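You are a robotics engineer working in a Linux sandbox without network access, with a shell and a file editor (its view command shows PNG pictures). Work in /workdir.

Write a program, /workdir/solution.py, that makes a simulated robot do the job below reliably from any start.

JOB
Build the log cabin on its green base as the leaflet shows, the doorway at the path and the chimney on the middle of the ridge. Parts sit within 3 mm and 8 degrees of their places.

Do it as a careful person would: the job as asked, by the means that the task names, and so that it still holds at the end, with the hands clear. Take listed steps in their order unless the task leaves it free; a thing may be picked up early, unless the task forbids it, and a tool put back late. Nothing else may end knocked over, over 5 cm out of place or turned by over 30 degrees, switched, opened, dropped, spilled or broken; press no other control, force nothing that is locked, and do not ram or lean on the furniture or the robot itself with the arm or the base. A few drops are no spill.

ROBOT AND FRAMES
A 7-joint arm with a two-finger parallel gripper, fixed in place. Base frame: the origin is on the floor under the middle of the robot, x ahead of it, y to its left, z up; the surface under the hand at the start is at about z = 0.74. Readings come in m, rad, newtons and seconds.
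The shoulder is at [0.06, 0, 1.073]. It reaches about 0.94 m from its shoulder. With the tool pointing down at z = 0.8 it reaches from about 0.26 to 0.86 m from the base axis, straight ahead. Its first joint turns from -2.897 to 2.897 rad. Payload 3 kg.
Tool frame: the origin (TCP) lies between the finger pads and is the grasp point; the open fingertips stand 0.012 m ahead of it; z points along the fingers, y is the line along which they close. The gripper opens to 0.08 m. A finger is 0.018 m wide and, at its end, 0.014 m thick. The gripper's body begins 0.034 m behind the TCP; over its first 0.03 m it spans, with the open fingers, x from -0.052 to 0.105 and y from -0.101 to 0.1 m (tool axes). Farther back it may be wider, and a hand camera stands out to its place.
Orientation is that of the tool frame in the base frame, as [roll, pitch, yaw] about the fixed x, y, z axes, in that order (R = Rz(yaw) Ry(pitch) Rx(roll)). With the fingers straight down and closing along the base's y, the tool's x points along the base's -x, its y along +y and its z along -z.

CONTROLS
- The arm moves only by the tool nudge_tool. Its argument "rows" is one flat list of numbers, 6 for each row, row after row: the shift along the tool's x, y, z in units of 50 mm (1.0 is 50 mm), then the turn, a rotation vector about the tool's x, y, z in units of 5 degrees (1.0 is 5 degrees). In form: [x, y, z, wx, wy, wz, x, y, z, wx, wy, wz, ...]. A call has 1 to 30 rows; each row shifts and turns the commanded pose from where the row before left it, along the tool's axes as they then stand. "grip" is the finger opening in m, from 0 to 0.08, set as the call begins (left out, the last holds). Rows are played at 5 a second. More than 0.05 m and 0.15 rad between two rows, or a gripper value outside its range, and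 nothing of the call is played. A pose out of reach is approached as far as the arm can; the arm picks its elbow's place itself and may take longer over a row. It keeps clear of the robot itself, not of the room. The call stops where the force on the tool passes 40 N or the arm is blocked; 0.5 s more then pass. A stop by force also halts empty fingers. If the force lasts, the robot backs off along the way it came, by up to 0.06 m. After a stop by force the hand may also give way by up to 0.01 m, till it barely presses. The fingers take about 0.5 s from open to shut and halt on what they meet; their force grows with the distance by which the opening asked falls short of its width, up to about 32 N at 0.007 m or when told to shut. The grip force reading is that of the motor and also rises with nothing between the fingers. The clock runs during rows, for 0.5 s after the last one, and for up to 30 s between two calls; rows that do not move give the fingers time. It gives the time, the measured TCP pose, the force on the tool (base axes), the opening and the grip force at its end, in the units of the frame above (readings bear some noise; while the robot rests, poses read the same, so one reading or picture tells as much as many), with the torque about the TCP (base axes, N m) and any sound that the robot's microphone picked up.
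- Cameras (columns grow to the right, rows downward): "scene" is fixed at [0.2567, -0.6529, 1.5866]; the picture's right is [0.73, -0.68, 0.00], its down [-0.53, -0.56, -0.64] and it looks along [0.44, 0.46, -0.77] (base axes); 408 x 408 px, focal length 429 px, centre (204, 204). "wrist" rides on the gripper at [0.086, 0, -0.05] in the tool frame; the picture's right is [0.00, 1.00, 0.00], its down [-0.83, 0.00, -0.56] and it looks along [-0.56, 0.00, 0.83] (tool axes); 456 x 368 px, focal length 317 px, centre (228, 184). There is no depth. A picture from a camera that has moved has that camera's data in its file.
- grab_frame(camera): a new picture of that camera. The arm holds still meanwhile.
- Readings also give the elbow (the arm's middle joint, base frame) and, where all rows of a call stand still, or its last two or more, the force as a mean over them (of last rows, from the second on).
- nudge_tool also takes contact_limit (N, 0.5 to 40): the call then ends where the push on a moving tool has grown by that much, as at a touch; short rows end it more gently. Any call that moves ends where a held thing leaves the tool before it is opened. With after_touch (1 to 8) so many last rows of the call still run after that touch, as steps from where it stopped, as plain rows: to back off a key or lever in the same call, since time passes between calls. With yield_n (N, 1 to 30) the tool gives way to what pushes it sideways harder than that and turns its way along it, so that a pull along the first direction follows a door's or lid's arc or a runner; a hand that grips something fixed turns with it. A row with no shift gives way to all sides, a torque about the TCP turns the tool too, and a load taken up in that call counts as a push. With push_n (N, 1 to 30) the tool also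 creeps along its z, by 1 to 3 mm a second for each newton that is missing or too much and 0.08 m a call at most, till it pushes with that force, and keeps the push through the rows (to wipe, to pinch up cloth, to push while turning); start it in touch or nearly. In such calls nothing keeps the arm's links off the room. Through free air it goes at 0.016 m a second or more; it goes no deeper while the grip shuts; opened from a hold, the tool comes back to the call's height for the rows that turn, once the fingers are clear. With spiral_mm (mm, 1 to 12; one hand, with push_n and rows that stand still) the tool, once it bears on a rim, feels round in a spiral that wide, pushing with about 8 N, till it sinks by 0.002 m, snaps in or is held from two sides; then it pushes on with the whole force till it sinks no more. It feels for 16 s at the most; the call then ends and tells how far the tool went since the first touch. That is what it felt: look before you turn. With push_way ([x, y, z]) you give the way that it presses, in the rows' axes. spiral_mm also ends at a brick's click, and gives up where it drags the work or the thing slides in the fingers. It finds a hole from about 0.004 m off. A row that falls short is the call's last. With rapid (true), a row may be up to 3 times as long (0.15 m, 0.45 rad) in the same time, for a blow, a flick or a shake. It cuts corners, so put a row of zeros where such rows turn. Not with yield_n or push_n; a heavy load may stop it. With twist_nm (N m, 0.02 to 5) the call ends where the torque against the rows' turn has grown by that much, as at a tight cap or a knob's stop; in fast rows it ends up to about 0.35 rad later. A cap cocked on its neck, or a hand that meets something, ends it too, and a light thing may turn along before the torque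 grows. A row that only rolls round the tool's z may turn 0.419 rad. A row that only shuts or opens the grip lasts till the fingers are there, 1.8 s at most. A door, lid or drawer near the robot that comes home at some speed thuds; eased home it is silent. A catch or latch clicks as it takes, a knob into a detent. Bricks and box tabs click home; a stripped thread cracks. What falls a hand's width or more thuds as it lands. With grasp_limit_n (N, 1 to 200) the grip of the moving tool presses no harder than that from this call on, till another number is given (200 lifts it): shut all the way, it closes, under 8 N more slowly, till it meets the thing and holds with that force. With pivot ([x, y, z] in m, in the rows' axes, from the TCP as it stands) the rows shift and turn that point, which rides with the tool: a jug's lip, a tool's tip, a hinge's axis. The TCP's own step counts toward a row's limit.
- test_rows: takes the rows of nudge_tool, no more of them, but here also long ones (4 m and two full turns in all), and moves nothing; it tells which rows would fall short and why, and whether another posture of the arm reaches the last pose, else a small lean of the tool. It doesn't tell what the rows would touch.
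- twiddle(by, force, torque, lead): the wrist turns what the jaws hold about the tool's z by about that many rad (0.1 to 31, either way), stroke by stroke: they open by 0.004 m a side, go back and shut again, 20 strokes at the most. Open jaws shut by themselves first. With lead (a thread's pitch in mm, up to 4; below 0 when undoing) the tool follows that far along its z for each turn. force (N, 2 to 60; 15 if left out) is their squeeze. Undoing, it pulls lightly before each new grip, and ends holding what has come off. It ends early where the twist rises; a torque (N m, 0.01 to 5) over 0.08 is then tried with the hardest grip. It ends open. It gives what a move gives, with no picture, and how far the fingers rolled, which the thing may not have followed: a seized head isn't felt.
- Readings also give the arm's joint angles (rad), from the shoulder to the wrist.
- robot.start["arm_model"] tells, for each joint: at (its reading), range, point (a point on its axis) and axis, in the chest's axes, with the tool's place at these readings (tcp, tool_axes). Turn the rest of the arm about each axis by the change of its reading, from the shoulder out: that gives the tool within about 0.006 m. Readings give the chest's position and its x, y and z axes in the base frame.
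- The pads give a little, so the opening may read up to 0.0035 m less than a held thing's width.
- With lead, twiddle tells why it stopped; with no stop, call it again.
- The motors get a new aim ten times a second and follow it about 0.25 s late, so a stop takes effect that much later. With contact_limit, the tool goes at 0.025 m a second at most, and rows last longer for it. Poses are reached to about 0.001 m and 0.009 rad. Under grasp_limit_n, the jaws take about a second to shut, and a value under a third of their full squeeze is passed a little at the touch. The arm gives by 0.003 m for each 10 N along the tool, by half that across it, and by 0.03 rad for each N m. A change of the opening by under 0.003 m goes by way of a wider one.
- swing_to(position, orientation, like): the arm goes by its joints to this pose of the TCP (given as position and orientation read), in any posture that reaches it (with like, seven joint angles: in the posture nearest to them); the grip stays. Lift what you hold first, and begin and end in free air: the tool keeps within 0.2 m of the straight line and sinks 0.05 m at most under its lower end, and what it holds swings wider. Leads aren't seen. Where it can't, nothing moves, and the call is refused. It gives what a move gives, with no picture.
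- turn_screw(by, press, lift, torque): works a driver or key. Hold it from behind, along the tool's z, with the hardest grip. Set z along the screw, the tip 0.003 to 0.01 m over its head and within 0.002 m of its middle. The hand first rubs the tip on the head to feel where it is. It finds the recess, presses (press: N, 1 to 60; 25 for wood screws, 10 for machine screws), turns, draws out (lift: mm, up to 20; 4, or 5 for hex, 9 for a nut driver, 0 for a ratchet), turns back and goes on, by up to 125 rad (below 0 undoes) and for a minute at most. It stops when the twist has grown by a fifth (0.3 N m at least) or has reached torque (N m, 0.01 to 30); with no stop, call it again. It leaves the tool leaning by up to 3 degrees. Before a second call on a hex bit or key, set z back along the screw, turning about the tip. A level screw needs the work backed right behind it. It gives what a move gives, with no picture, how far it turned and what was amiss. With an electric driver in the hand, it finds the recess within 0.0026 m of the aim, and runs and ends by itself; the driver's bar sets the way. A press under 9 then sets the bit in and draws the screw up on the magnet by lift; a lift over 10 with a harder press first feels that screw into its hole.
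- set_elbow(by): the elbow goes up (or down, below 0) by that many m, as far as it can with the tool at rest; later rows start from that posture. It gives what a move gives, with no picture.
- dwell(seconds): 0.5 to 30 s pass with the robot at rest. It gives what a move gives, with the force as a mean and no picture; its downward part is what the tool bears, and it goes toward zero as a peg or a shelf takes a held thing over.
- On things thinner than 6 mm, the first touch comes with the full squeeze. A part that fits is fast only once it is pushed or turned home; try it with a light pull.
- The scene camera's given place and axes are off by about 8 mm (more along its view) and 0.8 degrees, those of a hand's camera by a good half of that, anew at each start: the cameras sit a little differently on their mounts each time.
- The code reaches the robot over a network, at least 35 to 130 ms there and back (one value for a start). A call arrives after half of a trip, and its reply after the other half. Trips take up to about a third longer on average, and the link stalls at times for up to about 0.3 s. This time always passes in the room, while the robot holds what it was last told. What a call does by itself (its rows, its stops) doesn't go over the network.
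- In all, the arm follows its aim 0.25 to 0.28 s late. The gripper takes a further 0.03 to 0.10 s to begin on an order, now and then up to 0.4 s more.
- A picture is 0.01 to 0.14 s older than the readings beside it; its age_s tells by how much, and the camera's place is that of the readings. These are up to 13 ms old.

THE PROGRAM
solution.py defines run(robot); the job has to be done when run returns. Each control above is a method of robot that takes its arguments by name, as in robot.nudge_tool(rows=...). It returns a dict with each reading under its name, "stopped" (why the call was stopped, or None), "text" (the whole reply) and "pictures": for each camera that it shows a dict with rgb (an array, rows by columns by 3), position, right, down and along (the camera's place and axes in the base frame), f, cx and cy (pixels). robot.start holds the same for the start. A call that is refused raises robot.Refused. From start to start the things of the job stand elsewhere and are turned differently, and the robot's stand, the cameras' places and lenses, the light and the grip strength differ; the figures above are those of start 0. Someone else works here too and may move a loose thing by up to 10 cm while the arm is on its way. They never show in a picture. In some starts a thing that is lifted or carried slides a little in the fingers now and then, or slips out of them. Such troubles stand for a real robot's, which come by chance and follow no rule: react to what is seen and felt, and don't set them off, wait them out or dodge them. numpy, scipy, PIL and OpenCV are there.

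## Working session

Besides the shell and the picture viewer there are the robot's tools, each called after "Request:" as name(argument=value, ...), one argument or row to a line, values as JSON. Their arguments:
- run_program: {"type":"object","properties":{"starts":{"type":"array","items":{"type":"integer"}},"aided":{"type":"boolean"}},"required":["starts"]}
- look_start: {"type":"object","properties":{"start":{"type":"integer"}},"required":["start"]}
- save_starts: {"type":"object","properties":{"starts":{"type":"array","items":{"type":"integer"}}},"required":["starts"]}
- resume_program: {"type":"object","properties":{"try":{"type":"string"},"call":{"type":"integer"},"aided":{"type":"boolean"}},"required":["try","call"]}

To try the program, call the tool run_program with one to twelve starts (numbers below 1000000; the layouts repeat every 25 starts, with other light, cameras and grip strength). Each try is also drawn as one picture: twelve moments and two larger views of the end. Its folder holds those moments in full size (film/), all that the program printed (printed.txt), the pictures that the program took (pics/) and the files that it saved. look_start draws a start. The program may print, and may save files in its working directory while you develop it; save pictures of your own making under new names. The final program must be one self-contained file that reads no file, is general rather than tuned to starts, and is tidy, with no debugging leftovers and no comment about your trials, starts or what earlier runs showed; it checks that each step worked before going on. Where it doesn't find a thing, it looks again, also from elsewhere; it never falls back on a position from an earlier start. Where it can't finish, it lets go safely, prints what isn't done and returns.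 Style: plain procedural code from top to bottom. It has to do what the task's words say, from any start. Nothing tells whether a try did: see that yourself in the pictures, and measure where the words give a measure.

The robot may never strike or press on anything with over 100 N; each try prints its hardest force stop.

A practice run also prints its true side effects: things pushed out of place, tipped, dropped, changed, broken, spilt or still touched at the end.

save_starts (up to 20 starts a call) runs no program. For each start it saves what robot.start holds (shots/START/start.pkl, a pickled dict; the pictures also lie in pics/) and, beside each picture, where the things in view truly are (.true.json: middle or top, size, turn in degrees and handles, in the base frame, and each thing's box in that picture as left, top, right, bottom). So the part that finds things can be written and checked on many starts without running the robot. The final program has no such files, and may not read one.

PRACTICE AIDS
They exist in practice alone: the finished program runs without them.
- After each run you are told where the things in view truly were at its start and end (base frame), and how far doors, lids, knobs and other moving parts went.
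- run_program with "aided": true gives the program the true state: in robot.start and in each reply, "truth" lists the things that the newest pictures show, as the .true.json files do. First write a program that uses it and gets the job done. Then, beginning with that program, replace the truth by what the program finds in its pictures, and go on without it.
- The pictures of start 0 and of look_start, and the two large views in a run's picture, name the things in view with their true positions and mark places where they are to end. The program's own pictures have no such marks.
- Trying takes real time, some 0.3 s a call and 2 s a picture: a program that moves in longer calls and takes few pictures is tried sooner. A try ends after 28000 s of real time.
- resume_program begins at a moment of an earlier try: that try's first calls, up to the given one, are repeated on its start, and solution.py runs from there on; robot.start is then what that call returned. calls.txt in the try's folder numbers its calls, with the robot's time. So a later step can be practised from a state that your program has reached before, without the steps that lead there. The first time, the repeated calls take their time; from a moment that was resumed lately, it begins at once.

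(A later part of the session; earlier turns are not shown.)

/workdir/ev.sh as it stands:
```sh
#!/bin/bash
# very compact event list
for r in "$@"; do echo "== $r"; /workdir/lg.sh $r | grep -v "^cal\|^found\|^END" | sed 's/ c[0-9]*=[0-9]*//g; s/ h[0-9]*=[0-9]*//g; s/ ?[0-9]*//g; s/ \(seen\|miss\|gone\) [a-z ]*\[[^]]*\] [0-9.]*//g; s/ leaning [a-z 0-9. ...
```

Request:
run_program(
  starts=[175,176,177,178,179,180,181,182,183,184,185,186],
)

```text
start 175: the program ran to its end; ended at 1231 s after 749 calls; force stops 0; side effects: none; picture: runs/048_start175/film.png
truly, at the start (base frame, m): cabin base middle [0.694, -0.036, 0.757], turned -92.0 degrees; side wall log middle [0.533, 0.307, 0.758], turned -108.0 degrees; side wall log middle [0.603, 0.265, 0.759], turned -91.0 degrees; side wall log middle [0.648, 0.264, 0.759], turned -91.0 degrees; side wall log middle [0.693, 0.264, 0.759], turned -91.0 degrees; side wall log middle [0.738, 0.263, 0.759], turned -91.0 degrees; side wall log middle [0.858, 0.253, 0.755], turned 35.0 degrees; door log middle [0.566, 0.156, 0.759], turned 115.0 degrees; end wall log middle [0.5, -0.203, 0.75], turned 102.0 degrees; door log middle [0.619, 0.124, 0.759], turned 0.0 degrees; end wall log middle [0.602, -0.229, 0.759], turned -90.0 degrees; door log middle [0.699, 0.12, 0.759], turned -91.0 degrees; end wall log middle [0.647, -0.229, 0.759], turned -90.0 degrees; door log middle [0.753, 0.129, 0.759], turned 56.0 degrees; end wall log middle [0.692, -0.229, 0.759], turned -90.0 degrees; cabin gable middle [0.737, -0.229, 0.77], turned -90.0 degrees
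truly, at the end (base frame, m): cabin base middle [0.694, -0.036, 0.757], turned -92.0 degrees; side wall log middle [0.71, 0.004, 0.803], turned 179.0 degrees; side wall log middle [0.708, -0.076, 0.803], turned 179.0 degrees; side wall log middle [0.711, 0.004, 0.783], turned 178.0 degrees; side wall log middle [0.708, -0.076, 0.783], turned 178.0 degrees; side wall log middle [0.711, 0.003, 0.822], turned -1.0 degrees; door log middle [0.638, -0.074, 0.793], turned 89.0 degrees; end wall log middle [0.638, -0.035, 0.812], turned 89.0 degrees; door log middle [0.637, -0.074, 0.774], turned -92.0 degrees; end wall log middle [0.78, -0.038, 0.774], turned -92.0 degrees; door log middle [0.639, 0.006, 0.793], turned -91.0 degrees; end wall log middle [0.78, -0.037, 0.793], turned -91.0 degrees; door log middle [0.639, 0.006, 0.774], turned 88.0 degrees; end wall log middle [0.78, -0.038, 0.812], turned -91.0 degrees; cabin gable middle [0.638, -0.035, 0.843], turned -91.0 degrees; roof panel middle [0.708, -0.07, 0.853], turned 179.0 degrees
The cabin is built.

start 176: the program ran to its end; ended at 813 s after 475 calls; force stops 0; side effects: none; picture: runs/048_start176/film.png
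truly, at the start (base frame, m): cabin base middle [0.67, 0.015, 0.757], turned -90.0 degrees; side wall log middle [0.395, 0.274, 0.75], turned 83.0 degrees; side wall log middle [0.593, 0.328, 0.759], turned -89.0 degrees; side wall log middle [0.638, 0.328, 0.759], turned -89.0 degrees; side wall log middle [0.683, 0.329, 0.759], turned -89.0 degrees; side wall log middle [0.728, 0.329, 0.759], turned -89.0 degrees; side wall log middle [0.773, 0.329, 0.759], turned -89.0 degrees; door log middle [0.47, 0.124, 0.75], turned 148.0 degrees; end wall log middle [0.46, -0.095, 0.75], turned 69.0 degrees; door log middle [0.622, 0.161, 0.759], turned -31.0 degrees; end wall log middle [0.602, -0.179, 0.759], turned -90.0 degrees; door log middle [0.677, 0.158, 0.759], turned -70.0 degrees; end wall log middle [0.647, -0.179, 0.759], turned -90.0 degrees; door log middle [0.733, 0.159, 0.759], turned -165.0 degrees; end wall log middle [0.692, -0.179, 0.759], turned -90.0 degrees; cabin gable middle [0.412, -0.241, 0.762], turned 97.0 degrees
truly, at the end (base frame, m): cabin base middle [0.67, 0.015, 0.757], turned -90.0 degrees; side wall log middle [0.685, -0.025, 0.822], turned 0.0 degrees; side wall log middle [0.685, 0.055, 0.803], turned 180.0 degrees; side wall log middle [0.685, 0.055, 0.783], turned 180.0 degrees; side wall log middle [0.685, -0.025, 0.783], turned 180.0 degrees; side wall log middle [0.685, -0.025, 0.803], turned 180.0 degrees; side wall log middle [0.684, 0.055, 0.822], turned 180.0 degrees; door log middle [0.614, 0.055, 0.793], turned 90.0 degrees; end wall log middle [0.614, 0.015, 0.812], turned 90.0 degrees; door log middle [0.614, -0.025, 0.774], turned -90.0 degrees; end wall log middle [0.756, 0.015, 0.793], turned -90.0 degrees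; door log middle [0.614, 0.055, 0.774], turned -90.0 degrees; end wall log middle [0.756, 0.015, 0.812], turned -90.0 degrees; door log middle [0.613, -0.025, 0.793], turned 90.0 degrees; end wall log middle [0.756, 0.015, 0.774], turned -90.0 degrees; cabin gable middle [0.756, 0.015, 0.843], turned 90.0 degrees
The cabin is built.

start 177: the program ran to its end; ended at 998 s after 590 calls; force stops 0; side effects: none; picture: runs/048_start177/film.png
truly, at the start (base frame, m): cabin base middle [0.627, 0.016, 0.757], turned -88.0 degrees; side wall log middle [0.427, 0.357, 0.755], turned -176.0 degrees; side wall log middle [0.553, 0.315, 0.759], turned -93.0 degrees; side wall log middle [0.597, 0.313, 0.759], turned -93.0 degrees; side wall log middle [0.642, 0.311, 0.759], turned -93.0 degrees; side wall log middle [0.687, 0.308, 0.759], turned -93.0 degrees; side wall log middle [0.732, 0.306, 0.759], turned -93.0 degrees; door log middle [0.458, 0.142, 0.747], turned -59.0 degrees; end wall log middle [0.508, -0.179, 0.759], turned -90.0 degrees; door log middle [0.57, 0.156, 0.759], turned -120.0 degrees; end wall log middle [0.553, -0.179, 0.759], turned -90.0 degrees; door log middle [0.66, 0.141, 0.759], turned 16.0 degrees; end wall log middle [0.603, -0.157, 0.759], turned 102.0 degrees; door log middle [0.716, 0.178, 0.759], turned 122.0 degrees; end wall log middle [0.643, -0.179, 0.759], turned -90.0 degrees; cabin gable middle [0.789, -0.183, 0.759], turned -98.0 degrees
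truly, at the end (base frame, m): cabin base middle [0.627, 0.016, 0.757], turned -88.0 degrees; side wall log middle [0.64, 0.055, 0.822], turned -178.0 degrees; side wall log middle [0.643, -0.025, 0.822], turned -178.0 degrees; side wall log middle [0.644, -0.024, 0.803], turned -178.0 degrees; side wall log middle [0.643, -0.024, 0.783], turned -178.0 degrees; side wall log middle [0.641, 0.056, 0.783], turned -178.0 degrees; side wall log middle [0.641, 0.056, 0.803], turned -178.0 degrees; door log middle [0.57, 0.053, 0.793], turned -88.0 degrees; end wall log middle [0.713, 0.019, 0.793], turned -88.0 degrees; door log middle [0.569, 0.053, 0.774], turned 92.0 degrees; end wall log middle [0.713, 0.019, 0.774], turned -88.0 degrees; end wall log middle [0.571, 0.012, 0.812], turned 92.0 degrees; end wall log middle [0.713, 0.019, 0.812], turned -88.0 degrees; cabin gable middle [0.57, 0.013, 0.843], turned -88.0 degrees; roof panel middle [0.641, 0.049, 0.853], turned -178.0 degrees; cabin gable middle [0.713, 0.018, 0.843], turned -88.0 degrees
The cabin is built.

start 178: the program ran to its end; ended at 796 s after 441 calls; force stops 0; side effects: none; picture: runs/048_start178/film.png
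truly, at the start (base frame, m): cabin base middle [0.688, -0.037, 0.757], turned -84.0 degrees; side wall log middle [0.488, 0.258, 0.756], turned 174.0 degrees; side wall log middle [0.601, 0.275, 0.759], turned -92.0 degrees; side wall log middle [0.645, 0.274, 0.759], turned -92.0 degrees; side wall log middle [0.69, 0.273, 0.759], turned -92.0 degrees; side wall log middle [0.735, 0.271, 0.759], turned -92.0 degrees; side wall log middle [0.78, 0.27, 0.759], turned -92.0 degrees; door log middle [0.48, 0.146, 0.75], turned 78.0 degrees; end wall log middle [0.557, -0.229, 0.759], turned -90.0 degrees; door log middle [0.603, 0.119, 0.759], turned -141.0 degrees; end wall log middle [0.602, -0.25, 0.759], turned 96.0 degrees; door log middle [0.695, 0.128, 0.759], turned -92.0 degrees; end wall log middle [0.647, -0.229, 0.759], turned -90.0 degrees; door log middle [0.757, 0.127, 0.759], turned -92.0 degrees; end wall log middle [0.692, -0.229, 0.759], turned -90.0 degrees; cabin gable middle [0.466, -0.186, 0.762], turned -68.0 degrees
truly, at the end (base frame, m): cabin base middle [0.688, -0.037, 0.757], turned -84.0 degrees; side wall log middle [0.699, 0.004, 0.803], turned -174.0 degrees; side wall log middle [0.706, -0.075, 0.822], turned -174.0 degrees; side wall log middle [0.699, 0.004, 0.783], turned -174.0 degrees; side wall log middle [0.707, -0.075, 0.783], turned -174.0 degrees; side wall log middle [0.707, -0.076, 0.803], turned -174.0 degrees; side wall log middle [0.698, 0.005, 0.822], turned -174.0 degrees; door log middle [0.628, -0.003, 0.793], turned 96.0 degrees; end wall log middle [0.774, -0.028, 0.793], turned -84.0 degrees; door log middle [0.636, -0.083, 0.793], turned 96.0 degrees; end wall log middle [0.773, -0.028, 0.812], turned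 96.0 degrees; door log middle [0.628, -0.003, 0.774], turned -84.0 degrees; end wall log middle [0.773, -0.029, 0.774], turned -84.0 degrees; door log middle [0.636, -0.082, 0.774], turned -84.0 degrees; end wall log middle [0.632, -0.042, 0.812], turned -84.0 degrees; cabin gable middle [0.773, -0.028, 0.843], turned 96.0 degrees
The cabin is built.

start 179: the program ran to its end; ended at 1293 s after 613 calls; force stops 0; side effects: none; picture: runs/048_start179/film.png
truly, at the start (base frame, m): cabin base middle [0.62, -0.085, 0.757], turned -90.0 degrees; side wall log middle [0.437, 0.223, 0.755], turned -160.0 degrees; side wall log middle [0.553, 0.213, 0.759], turned -90.0 degrees; side wall log middle [0.598, 0.213, 0.759], turned -90.0 degrees; side wall log middle [0.733, 0.213, 0.759], turned -90.0 degrees; door log middle [0.473, 0.064, 0.755], turned -12.0 degrees; end wall log middle [0.49, -0.237, 0.759], turned 123.0 degrees; door log middle [0.605, 0.037, 0.759], turned -3.0 degrees; end wall log middle [0.552, -0.279, 0.759], turned -90.0 degrees; door log middle [0.704, 0.089, 0.759], turned 124.0 degrees; end wall log middle [0.599, -0.295, 0.759], turned 80.0 degrees; door log middle [0.772, 0.093, 0.75], turned 88.0 degrees; end wall log middle [0.642, -0.279, 0.759], turned -90.0 degrees; cabin gable middle [0.687, -0.279, 0.77], turned -90.0 degrees; roof panel middle [0.644, -0.409, 0.76], turned 0.0 degrees; cabin gable middle [0.732, -0.279, 0.77], turned -90.0 degrees
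truly, at the end (base frame, m): cabin base middle [0.62, -0.085, 0.757], turned -90.0 degrees; side wall log middle [0.635, -0.125, 0.803], turned -180.0 degrees; side wall log middle [0.635, -0.045, 0.803], turned -180.0 degrees; side wall log middle [0.636, -0.045, 0.822], turned -180.0 degrees; side wall log middle [0.635, -0.045, 0.783], turned -180.0 degrees; side wall log middle [0.635, -0.125, 0.783], turned -180.0 degrees; side wall log middle [0.636, -0.125, 0.822], turned -180.0 degrees; door log middle [0.564, -0.045, 0.793], turned -90.0 degrees; end wall log middle [0.706, -0.085, 0.793], turned -90.0 degrees; end wall log middle [0.564, -0.085, 0.812], turned -90.0 degrees; end wall log middle [0.706, -0.085, 0.774], turned 90.0 degrees; door log middle [0.564, -0.045, 0.774], turned 90.0 degrees; end wall log middle [0.706, -0.085, 0.812], turned -90.0 degrees; cabin gable middle [0.706, -0.085, 0.843], turned -90.0 degrees; roof panel middle [0.635, -0.052, 0.853], turned 0.0 degrees; cabin gable middle [0.565, -0.086, 0.843], turned -90.0 degrees
The cabin is built.

start 180: the program ran to its end; ended at 1047 s after 563 calls; force stops 0; side effects: none; picture: runs/048_start180/film.png
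truly, at the start (base frame, m): cabin base middle [0.624, -0.041, 0.757], turned -89.0 degrees; side wall log middle [0.425, 0.302, 0.754], turned 40.0 degrees; side wall log middle [0.553, 0.263, 0.759], turned -90.0 degrees; side wall log middle [0.598, 0.263, 0.759], turned -90.0 degrees; side wall log middle [0.63, 0.273, 0.759], turned 86.0 degrees; side wall log middle [0.688, 0.263, 0.759], turned -90.0 degrees; side wall log middle [0.733, 0.263, 0.759], turned -90.0 degrees; door log middle [0.416, 0.17, 0.75], turned -50.0 degrees; end wall log middle [0.508, -0.229, 0.759], turned -90.0 degrees; door log middle [0.572, 0.134, 0.759], turned 34.0 degrees; end wall log middle [0.553, -0.229, 0.759], turned -90.0 degrees; door log middle [0.636, 0.082, 0.755], turned 124.0 degrees; end wall log middle [0.604, -0.245, 0.759], turned 94.0 degrees; door log middle [0.728, 0.117, 0.759], turned -139.0 degrees; end wall log middle [0.643, -0.229, 0.759], turned -90.0 degrees; cabin gable middle [0.688, -0.229, 0.77], turned -90.0 degrees
truly, at the end (base frame, m): cabin base middle [0.624, -0.041, 0.757], turned -89.0 degrees; side wall log middle [0.639, -0.001, 0.783], turned 1.0 degrees; side wall log middle [0.639, -0.001, 0.803], turned -179.0 degrees; side wall log middle [0.639, -0.082, 0.822], turned -179.0 degrees; side wall log middle [0.638, -0.002, 0.822], turned 1.0 degrees; side wall log middle [0.64, -0.08, 0.783], turned -179.0 degrees; side wall log middle [0.639, -0.081, 0.803], turned -179.0 degrees; door log middle [0.569, -0.082, 0.793], turned -89.0 degrees; end wall log middle [0.71, -0.04, 0.793], turned -89.0 degrees; door log middle [0.568, -0.002, 0.774], turned -89.0 degrees; end wall log middle [0.71, -0.04, 0.774], turned -89.0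 degrees; door log middle [0.568, -0.002, 0.793], turned -89.0 degrees; end wall log middle [0.71, -0.041, 0.812], turned 91.0 degrees; door log middle [0.568, -0.081, 0.774], turned 91.0 degrees; end wall log middle [0.568, -0.043, 0.812], turned -89.0 degrees; cabin gable middle [0.71, -0.041, 0.843], turned -89.0 degrees
The cabin is built.

start 181: the program ran to its end; ended at 981 s after 568 calls; force stops 0; side effects: none; picture: runs/048_start181/film.png
truly, at the start (base frame, m): cabin base middle [0.678, -0.039, 0.757], turned -90.0 degrees; side wall log middle [0.436, 0.244, 0.75], turned -102.0 degrees; side wall log middle [0.624, 0.294, 0.759], turned 92.0 degrees; side wall log middle [0.665, 0.284, 0.759], turned -79.0 degrees; side wall log middle [0.715, 0.313, 0.759], turned -95.0 degrees; side wall log middle [0.769, 0.267, 0.759], turned -88.0 degrees; door log middle [0.492, 0.144, 0.75], turned -89.0 degrees; end wall log middle [0.518, -0.234, 0.757], turned -11.0 degrees; door log middle [0.63, 0.118, 0.759], turned -88.0 degrees; end wall log middle [0.602, -0.229, 0.759], turned -90.0 degrees; door log middle [0.708, 0.132, 0.759], turned -162.0 degrees; end wall log middle [0.647, -0.229, 0.759], turned -90.0 degrees; door log middle [0.768, 0.146, 0.759], turned 19.0 degrees; end wall log middle [0.692, -0.229, 0.759], turned -90.0 degrees; cabin gable middle [0.737, -0.229, 0.77], turned -90.0 degrees; roof panel middle [0.694, -0.359, 0.76], turned 0.0 degrees
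truly, at the end (base frame, m): cabin base middle [0.678, -0.039, 0.757], turned -90.0 degrees; side wall log middle [0.694, 0.001, 0.803], turned 180.0 degrees; side wall log middle [0.693, -0.079, 0.783], turned 180.0 degrees; side wall log middle [0.693, -0.08, 0.822], turned 0.0 degrees; side wall log middle [0.693, 0.0, 0.822], turned 180.0 degrees; side wall log middle [0.693, 0.001, 0.783], turned 180.0 degrees; side wall log middle [0.694, -0.079, 0.803], turned 180.0 degrees; door log middle [0.622, 0.0, 0.774], turned -90.0 degrees; end wall log middle [0.765, -0.04, 0.793], turned 90.0 degrees; door log middle [0.622, -0.079, 0.774], turned -90.0 degrees; end wall log middle [0.623, -0.04, 0.812], turned -90.0 degrees; door log middle [0.623, -0.079, 0.793], turned 90.0 degrees; end wall log middle [0.764, -0.039, 0.774], turned -90.0 degrees; door log middle [0.623, 0.001, 0.793], turned 90.0 degrees; end wall log middle [0.765, -0.04, 0.812], turned -90.0 degrees; cabin gable middle [0.764, -0.04, 0.843], turned -90.0 degrees
The cabin is built.

start 182: the program ran to its end; ended at 942 s after 531 calls; force stops 0; side effects: none; picture: runs/048_start182/film.png
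truly, at the start (base frame, m): cabin base middle [0.608, -0.089, 0.757], turned -86.0 degrees; side wall log middle [0.478, 0.237, 0.758], turned 118.0 degrees; side wall log middle [0.552, 0.218, 0.759], turned -91.0 degrees; side wall log middle [0.597, 0.217, 0.759], turned -91.0 degrees; side wall log middle [0.639, 0.248, 0.759], turned -97.0 degrees; side wall log middle [0.687, 0.216, 0.759], turned -91.0 degrees; side wall log middle [0.796, 0.258, 0.755], turned 45.0 degrees; door log middle [0.493, 0.102, 0.759], turned 31.0 degrees; end wall log middle [0.507, -0.279, 0.759], turned -90.0 degrees; door log middle [0.573, 0.058, 0.759], turned 144.0 degrees; end wall log middle [0.552, -0.279, 0.759], turned -90.0 degrees; door log middle [0.632, 0.086, 0.759], turned -101.0 degrees; end wall log middle [0.597, -0.279, 0.759], turned -90.0 degrees; door log middle [0.694, 0.058, 0.759], turned -91.0 degrees; end wall log middle [0.642, -0.279, 0.759], turned -90.0 degrees; cabin gable middle [0.416, -0.269, 0.762], turned 90.0 degrees
truly, at the end (base frame, m): cabin base middle [0.608, -0.089, 0.757], turned -86.0 degrees; side wall log middle [0.627, -0.128, 0.803], turned 4.0 degrees; side wall log middle [0.621, -0.048, 0.783], turned -177.0 degrees; side wall log middle [0.621, -0.049, 0.822], turned -176.0 degrees; side wall log middle [0.626, -0.129, 0.822], turned -176.0 degrees; side wall log middle [0.626, -0.128, 0.783], turned -176.0 degrees; side wall log middle [0.621, -0.049, 0.803], turned 4.0 degrees; door log middle [0.555, -0.133, 0.793], turned -86.0 degrees; end wall log middle [0.695, -0.084, 0.793], turned -86.0 degrees; door log middle [0.555, -0.133, 0.774], turned 94.0 degrees; end wall log middle [0.694, -0.084, 0.812],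 turned -86.0 degrees; door log middle [0.55, -0.053, 0.774], turned -87.0 degrees; end wall log middle [0.553, -0.093, 0.812], turned -86.0 degrees; door log middle [0.55, -0.053, 0.793], turned -87.0 degrees; end wall log middle [0.694, -0.084, 0.774], turned -86.0 degrees; cabin gable middle [0.694, -0.084, 0.843], turned 94.0 degrees
The cabin is built.

start 183: the program ran to its end; ended at 793 s after 474 calls; force stops 0; side effects: none; picture: runs/048_start183/film.png
truly, at the start (base frame, m): cabin base middle [0.624, -0.094, 0.757], turned -87.0 degrees; side wall log middle [0.453, 0.237, 0.754], turned -114.0 degrees; side wall log middle [0.553, 0.213, 0.759], turned -90.0 degrees; side wall log middle [0.598, 0.213, 0.759], turned -90.0 degrees; side wall log middle [0.648, 0.273, 0.759], turned -88.0 degrees; side wall log middle [0.688, 0.213, 0.759], turned -90.0 degrees; side wall log middle [0.733, 0.213, 0.759], turned -90.0 degrees; door log middle [0.475, 0.114, 0.75], turned -92.0 degrees; end wall log middle [0.475, -0.298, 0.757], turned -143.0 degrees; door log middle [0.58, 0.086, 0.759], turned 92.0 degrees; end wall log middle [0.553, -0.279, 0.759], turned -90.0 degrees; door log middle [0.627, 0.055, 0.759], turned -3.0 degrees; end wall log middle [0.598, -0.279, 0.759], turned -90.0 degrees; door log middle [0.757, 0.085, 0.755], turned 18.0 degrees; end wall log middle [0.643, -0.279, 0.759], turned -90.0 degrees; cabin gable middle [0.688, -0.279, 0.77], turned -90.0 degrees
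truly, at the end (base frame, m): cabin base middle [0.624, -0.094, 0.757], turned -87.0 degrees; side wall log middle [0.637, -0.053, 0.803], turned -177.0 degrees; side wall log middle [0.642, -0.133, 0.803], turned -177.0 degrees; side wall log middle [0.641, -0.133, 0.783], turned -177.0 degrees; side wall log middle [0.642, -0.133, 0.822], turned -177.0 degrees; side wall log middle [0.638, -0.053, 0.822], turned -177.0 degrees; side wall log middle [0.637, -0.053, 0.783], turned -177.0 degrees; door log middle [0.571, -0.137, 0.793], turned -88.0 degrees; end wall log middle [0.71, -0.09, 0.793], turned -87.0 degrees; door log middle [0.571, -0.136, 0.774], turned 93.0 degrees; end wall log middle [0.569, -0.097, 0.812], turned -87.0 degrees; door log middle [0.567, -0.056, 0.774], turned -87.0 degrees; end wall log middle [0.711, -0.09, 0.774], turned -87.0 degrees; door log middle [0.567, -0.056, 0.793], turned 93.0 degrees; end wall log middle [0.71, -0.09, 0.812], turned -87.0 degrees; cabin gable middle [0.711, -0.09, 0.843], turned -87.0 degrees
The cabin is built.

start 184: the program ran to its end; ended at 986 s after 490 calls; force stops 0; side effects: none; picture: runs/048_start184/film.png
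truly, at the start (base frame, m): cabin base middle [0.665, -0.099, 0.757], turned -88.0 degrees; side wall log middle [0.548, 0.2, 0.759], turned -85.0 degrees; side wall log middle [0.593, 0.204, 0.759], turned -85.0 degrees; side wall log middle [0.638, 0.208, 0.759], turned -85.0 degrees; side wall log middle [0.682, 0.212, 0.759], turned -85.0 degrees; side wall log middle [0.727, 0.216, 0.759], turned -85.0 degrees; side wall log middle [0.772, 0.22, 0.759], turned -85.0 degrees; door log middle [0.462, 0.08, 0.75], turned -90.0 degrees; end wall log middle [0.475, -0.257, 0.75], turned -76.0 degrees; door log middle [0.614, 0.045, 0.759], turned 147.0 degrees; end wall log middle [0.607, -0.293, 0.759], turned -91.0 degrees; door log middle [0.704, 0.069, 0.759], turned -85.0 degrees; end wall log middle [0.652, -0.293, 0.759], turned -91.0 degrees; door log middle [0.766, 0.075, 0.759], turned -85.0 degrees; end wall log middle [0.697, -0.294, 0.759], turned -91.0 degrees; cabin gable middle [0.562, -0.475, 0.77], turned -94.0 degrees
truly, at the end (base frame, m): cabin base middle [0.665, -0.099, 0.757], turned -88.0 degrees; side wall log middle [0.681, -0.139, 0.803], turned -178.0 degrees; side wall log middle [0.679, -0.058, 0.822], turned -178.0 degrees; side wall log middle [0.679, -0.059, 0.803], turned -178.0 degrees; side wall log middle [0.682, -0.139, 0.783], turned -178.0 degrees; side wall log middle [0.679, -0.059, 0.783], turned -178.0 degrees; side wall log middle [0.681, -0.138, 0.822], turned -178.0 degrees; door log middle [0.608, -0.061, 0.793], turned -88.0 degrees; end wall log middle [0.751, -0.096, 0.812], turned 92.0 degrees; door log middle [0.61, -0.141, 0.793], turned 92.0 degrees; end wall log middle [0.751, -0.096, 0.793], turned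 -88.0 degrees; door log middle [0.61, -0.141, 0.774], turned -88.0 degrees; end wall log middle [0.609, -0.101, 0.812], turned -88.0 degrees; door log middle [0.608, -0.061, 0.774], turned -88.0 degrees; end wall log middle [0.751, -0.097, 0.774], turned -89.0 degrees; cabin gable middle [0.751, -0.095, 0.843], turned -88.0 degrees
The cabin is built.

start 185: the program ran to its end; ended at 1031 s after 600 calls; force stops 0; side effects: none; picture: runs/048_start185/film.png
truly, at the start (base frame, m): cabin base middle [0.493, 0.52, 0.757], turned -40.0 degrees; side wall log middle [0.101, 0.573, 0.75], turned 18.0 degrees; side wall log middle [0.24, 0.683, 0.759], turned -45.0 degrees; side wall log middle [0.272, 0.715, 0.759], turned -45.0 degrees; side wall log middle [0.303, 0.746, 0.759], turned -45.0 degrees; side wall log middle [0.335, 0.778, 0.759], turned -45.0 degrees; side wall log middle [0.367, 0.81, 0.759], turned -45.0 degrees; door log middle [0.255, 0.5, 0.75], turned -19.0 degrees; end wall log middle [0.437, 0.26, 0.75], turned 112.0 degrees; door log middle [0.305, 0.574, 0.759], turned 89.0 degrees; end wall log middle [0.576, 0.357, 0.759], turned 143.0 degrees; door log middle [0.401, 0.641, 0.759], turned 31.0 degrees; end wall log middle [0.62, 0.367, 0.759], turned -45.0 degrees; door log middle [0.479, 0.707, 0.759], turned 172.0 degrees; end wall log middle [0.651, 0.399, 0.759], turned -45.0 degrees; cabin gable middle [0.683, 0.431, 0.77], turned -45.0 degrees
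truly, at the end (base frame, m): cabin base middle [0.493, 0.52, 0.757], turned -40.0 degrees; side wall log middle [0.533, 0.505, 0.803], turned -130.0 degrees; side wall log middle [0.472, 0.557, 0.783], turned -130.0 degrees; side wall log middle [0.533, 0.505, 0.783], turned -130.0 degrees; side wall log middle [0.472, 0.557, 0.803], turned -130.0 degrees; side wall log middle [0.533, 0.505, 0.822], turned -131.0 degrees; side wall log middle [0.473, 0.557, 0.822], turned -131.0 degrees; door log middle [0.488, 0.451, 0.774], turned -40.0 degrees; end wall log middle [0.548, 0.586, 0.774], turned 140.0 degrees; door log middle [0.487, 0.451, 0.793], turned -40.0 degrees; end wall log middle [0.457, 0.477, 0.812], turned 140.0 degrees; door log middle [0.427, 0.502, 0.774], turned -40.0 degrees; end wall log middle [0.549, 0.585, 0.812], turned -40.0 degrees; door log middle [0.426, 0.503, 0.793], turned 140.0 degrees; end wall log middle [0.548, 0.586, 0.793], turned -40.0 degrees; cabin gable middle [0.549, 0.585, 0.843], turned -41.0 degrees
The cabin is built.

start 186: the program ran to its end; ended at 1326 s after 700 calls; force stops 0; side effects: none; picture: runs/048_start186/film.png
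truly, at the start (base frame, m): cabin base middle [0.679, 0.018, 0.757], turned -86.0 degrees; side wall log middle [0.464, 0.289, 0.754], turned -155.0 degrees; side wall log middle [0.591, 0.316, 0.759], turned -86.0 degrees; side wall log middle [0.636, 0.319, 0.759], turned -86.0 degrees; side wall log middle [0.681, 0.322, 0.759], turned -86.0 degrees; side wall log middle [0.74, 0.338, 0.759], turned -72.0 degrees; side wall log middle [0.82, 0.323, 0.747], turned -88.0 degrees; door log middle [0.532, 0.217, 0.755], turned 159.0 degrees; end wall log middle [0.488, -0.21, 0.754], turned 161.0 degrees; door log middle [0.614, 0.181, 0.759], turned -47.0 degrees; end wall log middle [0.597, -0.195, 0.759], turned -87.0 degrees; door log middle [0.712, 0.163, 0.759], turned 18.0 degrees; end wall log middle [0.642, -0.193, 0.759], turned -87.0 degrees; door log middle [0.795, 0.192, 0.759], turned 61.0 degrees; end wall log middle [0.687, -0.191, 0.759], turned -87.0 degrees; cabin gable middle [0.38, -0.262, 0.762], turned 117.0 degrees
truly, at the end (base frame, m): cabin base middle [0.678, 0.018, 0.757], turned -86.0 degrees; side wall log middle [0.691, 0.06, 0.803], turned -177.0 degrees; side wall log middle [0.691, 0.059, 0.783], turned -176.0 degrees; side wall log middle [0.691, 0.06, 0.822], turned -177.0 degrees; door log middle [0.62, 0.055, 0.793], turned 94.0 degrees; end wall log middle [0.765, 0.024, 0.812], turned -87.0 degrees; door log middle [0.62, 0.055, 0.774], turned -86.0 degrees; end wall log middle [0.764, 0.024, 0.774], turned -86.0 degrees; end wall log middle [0.623, 0.016, 0.812], turned -87.0 degrees; end wall log middle [0.765, 0.024, 0.793], turned -86.0 degrees; cabin gable middle [0.765, 0.025, 0.843], turned -87.0 degrees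; roof panel middle [0.692, 0.054, 0.853], turned 3.0 degrees; cabin gable middle [0.622, 0.017, 0.843], turned -87.0 degrees; roof panel middle [0.696, -0.012, 0.853], turned -177.0 degrees; chimney middle [0.693, 0.019, 0.884], turned 94.0 degrees; wall log board middle [0.661, 0.283, 0.744], turned -86.0 degrees
The cabin is built.
```

```bash
cd /workdir; for r in runs/048_*; do echo -n "$(basename $r) "; grep END $r/log.txt | sed 's/side [^|]*| //g' | cut -c1-230; done; N=700 ./ev.sh $(ls runs | grep ^048); ls runs/048_start175/film
```

```text
048_start175 END 1230.9 gabl 0.57 [-0.1 -0. 0.9] 0.7 | gabl 0.49 [-1. -0.7 0.6] 0.3 | roof 0.70 [-0.1 -1.1 -0.2] 0.5 | roof 0.73 [0.3 0.1 0.7] 0.8 | chim 0.57 [-0.1 -0.5 0.5] 1.0
048_start176 END 813.2 gabl 0.73 [-0.6 0.3 0.3] 0.2 | gabl 0.59 [0.1 -0.2 -0.] 0.2 | roof 0.75 [0.3 -0.6 -0.1] 0.6 | roof 0.76 [0.4 0.1 0.3] 0.3 | chim 0.77 [-0.4 -0.3 0.1] 0.1
048_start177 END 997.6 gabl 0.71 [-1.3 -0.1 -0.2] 0.3 | gabl 0.68 [-1.1 0.8 -0.5] 0.2 | roof 0.71 [0.3 -1. -0.6] 0.5 | roof 0.78 [0.3 -1. 0.4] 0.2 | chim 0.73 [-0.2 -1.2 -0.2] 0.4
048_start178 END 795.9 gabl 0.66 [0.2 -0.2 -0.2] 0.7 | gabl 0.64 [0.8 0.6 -0.2] 0.5 | roof 0.74 [-0.1 0.6 0.2] 0.1 | roof 0.76 [-0.1 0.8 -0.2] 0.6 | chim 0.59 [0.1 0.7 0.] 0.3
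048_start179 END 1293.2 gabl 0.71 [-0.3 -0.6 0.] 0.6 | gabl 0.68 [-0.5 -0.8 -0.1] 0.4 | roof 0.78 [0. -0.4 -0.] 0.4 | roof 0.83 [0.3 -0. 0.3] 0.1 | chim 0.77 [0.3 -0. 0.2] 0.6
048_start180 END 1046.4 gabl 0.57 [-1.5 -0.3 -0.] 0.4 | gabl 0.62 [-1.4 0.1 -0.3] 0.3 | roof 0.73 [0.5 -1.5 -0.9] 0.4 | roof 0.77 [0.8 -1.2 0.6] 0.2 | chim 0.52 [0.7 -0.4 -0.] 1.2
048_start181 END 980.5 gabl 0.53 [-0.7 -0.4 0.1] 0.3 | gabl 0.54 [-0.2 -0.3 -0.4] 0.2 | roof 0.70 [0.4 -0.5 -0.4] 0.7 | roof 0.72 [0.9 -0.3 0.2] 0.6 | chim 0.54 [-0.4 -0.3 0.1] 0.5
048_start182 END 942.0 gabl 0.73 [-0.5 -0.3 0.2] 0.4 | gabl 0.68 [0. -0.8 -0.1] 0.4 | roof 0.74 [1.1 -0.4 0.] 0.3 | roof 0.76 [0.7 0.2 0.1] 0.4 | chim 0.80 [0.4 -0. 0.2] 0.3
048_start183 END 792.6 gabl 0.70 [0.1 -0.4 -0.2] 0.4 | gabl 0.64 [-0.4 0.6 -0.4] 0.3 | roof 0.70 [0.3 -0.2 -0.1] 0.9 | roof 0.76 [0.1 -0.1 -0.1] 0.4 | chim 0.64 [-1. -0.1 -0.2] 0.4
048_start184 END 986.2 gabl 0.62 [1. 0.3 -0.2] 0.3 | gabl 0.54 [0.7 -0.3 -0.4] 0.4 | roof 0.65 [0.3 0.7 0.2] 0.3 | roof 0.71 [1.1 0.8 -0.4] 0.6 | chim 0.57 [-0. 0.5 -0.3] 0.8
048_start185 END 1030.7 gabl 0.62 [-1.3 -0.9 -0.4] 1.2 | gabl 0.51 [0.8 0.1 -0.6] 1.1 | roof 0.70 [0. -0. -0.] 1.2 | roof 0.75 [0.7 0.1 -0.] 0.9 | chim 0.49 [0. -0.1 -0.2] 0.8
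048_start186 END 1325.7 gabl 0.63 [0.8 -0.3 0.2] 0.6 | gabl 0.59 [2.1 0.6 0.4] 0.6 | roof 0.75 [0.6 0.7 0.8] 0.7 | roof 0.77 [0.9 1.5 -0.6] 0.6 | chim 0.67 [-0.9 0.1 0.4] 2.1
== 048_start175
4s t223 (693,264):   DROPPED 237.9 [693.2 240.3 818.2] 0.0;10e t457 (500,-202):(2/1) blocked [-1.1 -0.1 -49.2 0.4 0.1 0.3] [-0.3, 0.8, 1.1];17r t786 (601,-372): S-0.4(3/0)(3/0)(3/0) WRONG [15, 17];15r t834 (710,0) up0.0,-0.5*: aside S0.0;15r t878 (708,-66) up0.0,0.5*: aside S0.4;15g t924 (639,-31): S5.5 R5.3 R5.6 R4.9 S1.1 WRONG [14];14g t977 (780,-35)*: aside S1.8;

== 048_start176
17r t682 (733,-465)*: aside(1/6) S-0.6;

== 048_start177
6d t284 (458,142) up0.0,1.0*: aside S0.2;15g t657 (789,-183) up0.0,0.8*: stroke [-16.1 19.9 -19.8] [0.9, 1.2, 2.7];15g t689 (780,-232) up-0.0,1.0*: aside S0.3;15g t731 (484,-225) up-0.0,0.9*: stroke [1.1 0. 0.2] [0.9, -0.7, 0.1];17r t830 (710,-462)*: aside(1/6) S-0.1;18c t907 (462,-428) up-0.0,1.0*: aside S-0.2;

== 048_start178
2e t148 (602,-249):(9/0) blocked [-0.2 -1. -50.4 -0.1 0.1 -0.2] [-0.2, 0.2, -0.7];

== 048_start179
12s t500 (732,212):   DROPPED 516.0 [731.9 192.3 813.4] 0.0001;12s t536 (597,212):   DROPPED 555.8 [594.8 193.3 813.4] 0.0;13s t604 (576,210) up0.0,1.0*:(3/1) aside(2/0) S-0.6;13s t659 (600,213) up1.0,0.0*: aside(3/0) S-1.2;17r t856 (704,-559)*: stroke [-0.7 -0.1 -3.] [2.0, -0.1, 4.6];17r t1025 (657,-572)*: stroke [-0.5 -2.4 -1.5] [1.5, -0.7, 2.4];17r t1086 (556,-580)*: stroke [20.6 -33.9 -0.3] [-0.6, 1.0, 1.7] stopped in row 18: the force on the tool changed by as much;17r t1139 (528,-575)*: stroke [1.1 -1.8 -0.1] [-0.7, -2.9, 4.6];

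== 048_start180
2e t155 (508,-229):(2/91) blocked [0.2 -1.8 -49.6 0.1 -0.2 -0.2] [0.5, -0.6, 0.3];6d t301 (636,81)*: aside(1/13)(6/22) S8.2;9s t438 (553,262):   DROPPED 453.7 [553.1 242.8 813.4] 0.0001;12s t565 (630,272)*: aside S-0.1;18c t824 (485,-514) up0.0,1.0*: stroke [-3.2 0.6 -1.3] [0.7, -1.0, 2.9];18c t858 (436,-453) up0.0,1.0*: aside(1/6)   DROPPED 884.7 [438.9 -440. 815.5] 0.0;18c t912 (469,-463) up-1.0,0.0*: stroke [0.4 -1.7 -2.] [-0.7, -1.8, 3.6];18c t943 (440,-370) up-1.0,0.0*: aside(2/6) S1.8;

== 048_start181
5d t256 (768,145)*: aside(1/6) S1.2;12s t527 (665,283):   DROPPED 544.9 [683.2 204.7 903.9] 0.0;13s t605 (666,228) up0.0,1.0*:(2/1) aside S-0.4;13s t659 (629,223) up1.0,0.0*: aside S0.7;15g t772 (803,-218)*: aside(2/8) S0.9;

== 048_start182
17c t658 (455,-476) up0.0,1.0*: aside(2/6) S2.4;17r t714 (549,-560)*: stroke [0.7 -1. 1.3] [0.2, -1.2, 3.2];17r t756 (521,-547)*: aside(1/8)   DROPPED 775.4 [596. -388.8 807.2] 0.0002;17r t787 (599,-399):   DROPPED 805.5 [601.4 -322.6 955.2] 0.0;17r t818 (600,-401):   DROPPED 836.5 [581.2 -418.8 956.1] 0.0;

== 048_start183
1d t118 (626,55): blocked [0.3 0.8 -50.3 0.4 0.1 0.3] [-0.8, 0.2, 0.5];6d t288 (757,85)*: aside(1/6) S1.0;

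== 048_start184
10e t400 (474,-257): blocked [0.5 -0.7 -4.5 -0.2 -0.1 -0.] [0.5, -0.8, 0.6] stopped in row 9: the force on the tool;13s t532 (592,203): blocked [-0.8 -1.3 -47.3 0.1 0.1 0.2] [-0.5, -0.1, 0.0];17r t686 (692,-594)*:(6/2);17r t724 (698,-600)*:(7/3) stroke [-1.5 0.4 -0.8] [-0.4, 0.1, 4.1];17r t785 (617,-599)*:(2/2) stroke [-1.1 0.1 1.] [2.1, -0.3, 4.8];17r t844 (496,-599)*: stroke [-0.8 -1.8 -0.5] [-0.7, -0.5, 5.1];

== 048_start185
3s t183 (101,572): blocked [0. -1.5 -50.1 -0. -0. -0.1] [0.7, -0.5, 0.6];13s t570 (367,809)*: aside(2/20) S1.1;15g t681 (715,462)*: aside(1/8) S1.6;16r t763 (744,307):   DROPPED 779.6 [723.6 288.7 823.1] 0.0(4/0);17r t853 (845,206) up0.0,0.4*:(2/0) stroke [1.3 -2.6 -4.7] [2.7, -0.2, 4.1];17r t893 (780,130)*: aside(1/6) S-0.0;

== 048_start186
12s t514 (738,338):   DROPPED 535.4 [746.4 284.7 904.3] 0.0001;12s t555 (769,304) up0.0,1.0*: aside S-0.2;12s t600 (629,273) up0.0,1.0*: aside(5/0)(3/0) S0.5;12s t650 (632,274) up1.0,-0.0*: aside S-1.3;13s t740 (820,322) up0.0,1.0*: stroke [-1.1 1. 0.4] [0.6, 2.3, 3.8];13s t771 (828,264) up0.0,1.0*: aside   DROPPED 789.7 [750.9 254.2 812.5] 0.0;13s t800 (817,253) up0.0,1.0*: stroke [-0.6 -1.4 0.3] [-0.2, -2.0, 5.7];13s t827 (826,271) up0.0,1.0*: aside(1/8) S0.6;13s t865 (628,273) up0.0,1.0*: aside S-0.6;13s t913 (628,273) up1.0,-0.0*: aside(4/5) S4.6;17r t1105 (592,-489)*: stroke [-0.5 -1.6 -1.9] [-0.4, 0.2, 1.4] stopped in row 21: the force on the tool changed by as much;17r t1165 (504,-495

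00_0s.png
01_45s.png
02_110s.png
03_162s.png
04_229s.png
05_320s.png
06_396s.png
07_550s.png
08_757s.png
09_936s.png
10_1094s.png
11_1231s.png
```

```bash
cd /workdir && ./lg.sh 048_start175 all | sed -n '/^13s/,$p' | cut -c1-260; grep -n "check\|seat\|centred" runs/048_start175/log.txt | tail -75 | cut -c1-170
```

```text
13s t581 (858,252): c62=80 c63=82 h64=72 S0.0 k65=60
14g t620 (738,-228): c66=88 c67=93 h68=35 S29.0 aside h69=38(12/1) h70=81(12/2) S0.9 ?71 ?72 seen gable [434.5 -197.1 760.8] 0.88 k73=59
14g t668 (434,-197): c74=91 c75=94 h76=88 S5.2 R1.2 k77=78
15g t708 (842,-333): c78=71 c79=78 h80=90 S0.2 k81=79 k82=69
16r t749 (646,-475): c83=91 c84=90 h85=83(3/4) S0.7 k86=80
17r t786 (601,-372): c87=89 c88=92 h89=91 S-0.4 k90=82(3/0) k91=81(3/0) k92=81(3/0) WRONG [15, 17]
15r t834 (710,0) up0.0,-0.5*: c93=78 c94=79 aside h95=85 h96=89 S0.0 ?97 ?98 seen roof panel [654.1 244. 760.5] 0.84
15r t878 (708,-66) up0.0,0.5*: c99=87 c100=91 aside h101=87 h102=95 S0.4 ?103 ?104 seen roof panel [413.9 -276.2 751.4] 0.82
15g t924 (639,-31): c105=90 c106=91 h107=91 S5.5 R5.3 R5.6 R4.9 h108=92 S1.1 k109=81 k110=75 k111=78 WRONG [14]
14g t977 (780,-35)*: c112=90 c113=90 aside h114=91 h115=92 S1.8 ?116 ?117 seen gable [636.3 -275.8 770.1] 0.83
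14g t1018 (637,-33): c118=85 c119=91 h120=91 S0.4 k121=83
15g t1054 (636,-275): c122=92 c123=92 h124=90 S1.0 k125=76
16r t1087 (654,244): c126=89 c127=87 h128=80 S-0.3 k129=82
17r t1128 (413,-276): c130=92 c131=95 h132=90 S0.6 k133=84 k134=82
18c t1175 (490,-470): c135=90 c136=89 h137=90 S1.2 k138=81
END 1230.9 side 0.36 [1.7 -2.3 -0.1] 0.5 | side 0.29 [-0.1 2.2 -0.6] 1.6 | gabl 0.57 [-0.1 -0. 0.9] 0.7 | gabl 0.49 [-1. -0.7 0.6] 0.3 | roof 0.70 [-0.1 -1.1 -0.2] 0.5 | roof 0.73 [0.3 0.1 0.7] 0.8 | chim 0.57 [-0.1 -0.5 0.5] 1.0
283:~   73 check [1.8 -0.6 -0.2 0.2 0.3 0.1] 0.63
284:~   73 check [0.7 1.4 -0.3 1.1 -0.1 0.6] 0.69
285:   73 check [-0.3 1.8 -0.3 0.6 0.3 1.] 0.59
293:   seat [-1.4 -0.1 5.2 0.2 0.2 0.2] [0.4, 0.2, -0.9] 0.0138 es on the row's line, as far along as the tool got
295:~   centred [0.63 -0.29 -0.3 0.2 0.06 0.16]
297:~   77 check [0.5 0.7 -0.9 0.8 -1. -0.6] 0.68
298:~   77 check [0.6 1.5 -1.3 0.7 0.6 0.6] 0.63
299:   77 check [0.3 -0.6 1.4 -0.2 0.3 0.] 0.78
307:   seat [0.64 -0.37 0.17 -0.05 -0.17 -0.09] [-0.1, -0.1, 0.8] 0.014 es on the row's line, as far along as the tool got
308:~   centred [0.64 -0.37 -0.3 -0.05 -0.17 -0.09]
310:~   81 check [1. -0.1 1. -0.3 -0.3 -0.5] 0.6
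311:~   81 check [1.4 -2.1 -0.5 -0.8 0.4 -0.2] 0.81
312:   81 check [0.7 -1.1 0.5 -0.2 0. -0.1] 0.79
314:~   82 check [1.1 0.9 0.3 -0.5 -0. -0.3] 0.59
315:~   82 check [1. -1.9 -0.2 -0.8 -0.1 0.] 0.75
316:   82 check [0.9 -1.2 0.5 -0.1 -0.2 -0.2] 0.69
324:   seat [-0.61 0.65 0.67 0.07 -0.26 -0.04] [-0.1, 1.0, 0.6] 0.0123 es on the row's line, as far along as the tool got
325:~   centred [0.31 0.24 0.03 0.07 -0.26 -0.04]
329:~   86 check [0.5 -2.1 -0.1 -0.8 -0.1 -0.2] 0.79
330:~   86 check [0.2 -1.2 0.3 0.1 0.1 0.1] 0.64
331:   86 check [-0.1 -0.2 0.4 0.6 -0. -0.1] 0.8
339:   seat [-0.3 -1.9 -0.4 -0.1 0.2 0.] [0.2, -0.3, 0.4] 0.0125 es on the row's line, as far along as the tool got
340:~   centred [0.31 -0.18 -0.01 -0.13 0.19 0.04]
342:~   90 check [2.8 -0.1 0.7 0.2 -0.1 0.4] 0.61
343:~   90 check [-0.2 1.6 1.7 0.6 0.1 -0.3] 0.79
344:   90 check [-0. 2.7 -0.6 -0.2 -0.3 -0.2] 0.82
346:~   91 check [2.9 -0.8 0.5 0.3 -0.1 -0.1] 0.55
347:~   91 check [-0.1 1.7 1.7 0.7 0.1 -0.2] 0.77
348:   91 check [0. 2.7 -1. -0.5 -0.2 -0.2] 0.81
350:~   92 check [2.8 -0.7 1. 0.1 -0.1 -0.2] 0.59
351:~   92 check [-0.1 1.8 1.6 0.4 0.1 -0.2] 0.78
352:   92 check [0. 2.6 -1. -0.4 -0.2 -0.2] 0.81
363:   seat [-0.55 -0.77 0.02 -0.09 -0.03 -0.26] [-0.4, -0.2, -0.2] 0.0123 es on the row's line, as far along as the tool got
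379:   seat [-0.1 1. 0.4 0.1 -0.3 0.3] [-0.8, -0.5, -0.1] 0.0121 es on the row's line, as far along as the tool got
393:   seat [0.2 0.1 5.5 0.1 -0.1 -0.1] [-0.4, 0.2, 0.0] 0.0141 es on the row's line, as far along as the tool got
398:   seat [-0.1 -0. 1.1 0.1 -0.1 0.1] [-0.1, 0.2, 0.9] 0.0141 es on the row's line, as far along as the tool got
399:~   centred [0.19 0.73 -0.3 0.09 -0.06 0.07]
401:~   109 check [-0.5 1.4 0.4 0.1 -0.3 0.3] 0.61
402:~   109 check [1. 1.4 3.2 -0.4 1.3 -0.5] 0.73
403:   109 check [0.4 0.8 0.5 -0. -0. 0.] 0.81
405:~   110 check [-0.5 1.5 0.2 -0.5 -0.1 0.5] 0.62
406:~   110 check [2.7 0.1 0.2 -0.3 -0.3 0.2] 0.73
407:   110 check [0.5 0.8 0.4 0. 0.1 0.] 0.75
409:~   111 check [-0.5 1.5 0.2 -1. -0.1 0.5] 0.55
410:~   111 check [2.6 -0. 0.1 -0.6 -0.2 0.2] 0.74
411:   111 check [0.5 0.8 0.2 0. 0. 0.] 0.78
422:   seat [0.2 -0.8 1.8 0. 0. 0.1] [-0.7, -0.7, 1.1] 0.0136 es on the row's line, as far along as the tool got
436:   seat [-1.5 -0.6 0.4 0. -0.1 -0.2] [-1.0, 0.3, 0.3] 0.014 es on the row's line, as far along as the tool got
437:~   centred [0.36 0.29 -0.3 0.04 -0.07 -0.18]
439:~   121 check [0.3 1.2 -0.6 0.5 -0.4 -0.3] 0.7
440:~   121 check [0.6 1.2 0. 0.2 0.1 -0.1] 0.62
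441:   121 check [1. 0.1 0.5 -0.1 0.3 -0.1] 0.83
449:   seat [-1.7 1. 1. -0.1 -0. 0.] [0.4, 0.2, 1.0] 0.0142 es on the row's line, as far along as the tool got
450:~   centred [-0.2 -0.23 -0.2 -0.1 -0.13 0.04]
452:~   125 check [0. -1.5 1.9 0.3 -0.6 0.1] 0.66
453:~   125 check [0.5 0.6 0.7 -0.1 0.6 -0.1] 0.74
454:   125 check [-0.3 -0.3 0.7 -0.1 -0.2 0.] 0.76
462:   seat [0.1 1. -0.3 -0.1 0. 0.3] [0.3, -0.5, -0.1] 0.0124 es on the row's line, as far along as the tool got
463:~   centred [0.12 0.79 0.12 -0.1 0.02 0.25]
465:~   129 check [0.3 0.5 0.2 0. -0.3 1.1] 0.74
466:~   129 check [-1.7 -0.7 0.3 -0.5 0.3 0.4] 0.68
467:   129 check [-0.1 -1.1 -0.2 0.7 -0.4 0.6] 0.82
475:   seat [1.7 -0.7 0.6 -0. 0.2 -0.1] [-0.1, -0.5, 0.6] 0.0123 es on the row's line, as far along as the tool got
476:~   centred [0.22 0.08 0.58 -0.13 0.04 -0.1]
478:~   133 check [-1.6 1.8 2.9 0.2 -0.8 1.7] 0.66
479:~   133 check [-0.5 -0.4 0.1 0.5 -0.3 0.5] 0.85
480:   133 check [0. 0.2 0.7 -0.2 0.1 0.4] 0.84
482:~   134 check [-1.1 0.5 1.3 0.7 0.4 0.7] 0.66
483:~   134 check [-0.4 -0.9 0.2 0.5 -0.3 0.4] 0.78
484:   134 check [0. 0.2 0.6 -0.4 0.2 0.4] 0.82
492:   seat [-0.4 -0.7 1.2 -0.1 -0.1 0.2] [0.2, 0.1, 0.6] 0.0259 es on the row's line, as far along as the tool got
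493:~   centred [-0.35 -0.68 -0.3 -0.1 -0.09 0.17]
495:~   138 check [-0.3 -0.9 -0. 0.6 -0.3 0.3] 0.85
496:~   138 check [0.3 0. 0.7 -0.6 0. 0.4] 0.76
497:   138 check [-0. -0.3 0.2 0.8 -0.2 0.3] 0.81
```

```bash
cd /workdir && cat > ends.py <<'E'
import sys,glob,os
from PIL import Image,ImageDraw
runs=sorted(glob.glob('runs/%s_*'%sys.argv[1]))
W,H=456,368
sheet=Image.new('RGB',(W*4,H*((len(runs)+3)//4)))
for k,r in enumerate(runs):
    ps=sorted(glob.glob(r+'/pics/*wrist*.png'),key=lambda p:int(os.path.basename(p).split('_')[0]))
    im=Image.open(ps[-1]).convert('RGB').resize((W,H))
    ImageDraw.Draw(im).text((4,4),os.path.basename(r)+' '+os.path.basename(ps[-1]),fill=(255,0,0))
    sheet.paste(im,(k%4*W,k//4*H))
sheet.save('tmp/a.png')
E
python3 ends.py 048; ls runs/048_start175/pics | tail -4; python3 -c "
from PIL import Image; print(Image.open('runs/048_start175/film.png').size)"
```

```text
802_wrist.json
802_wrist.png
804_wrist.json
804_wrist.png
(1280, 1000)
```

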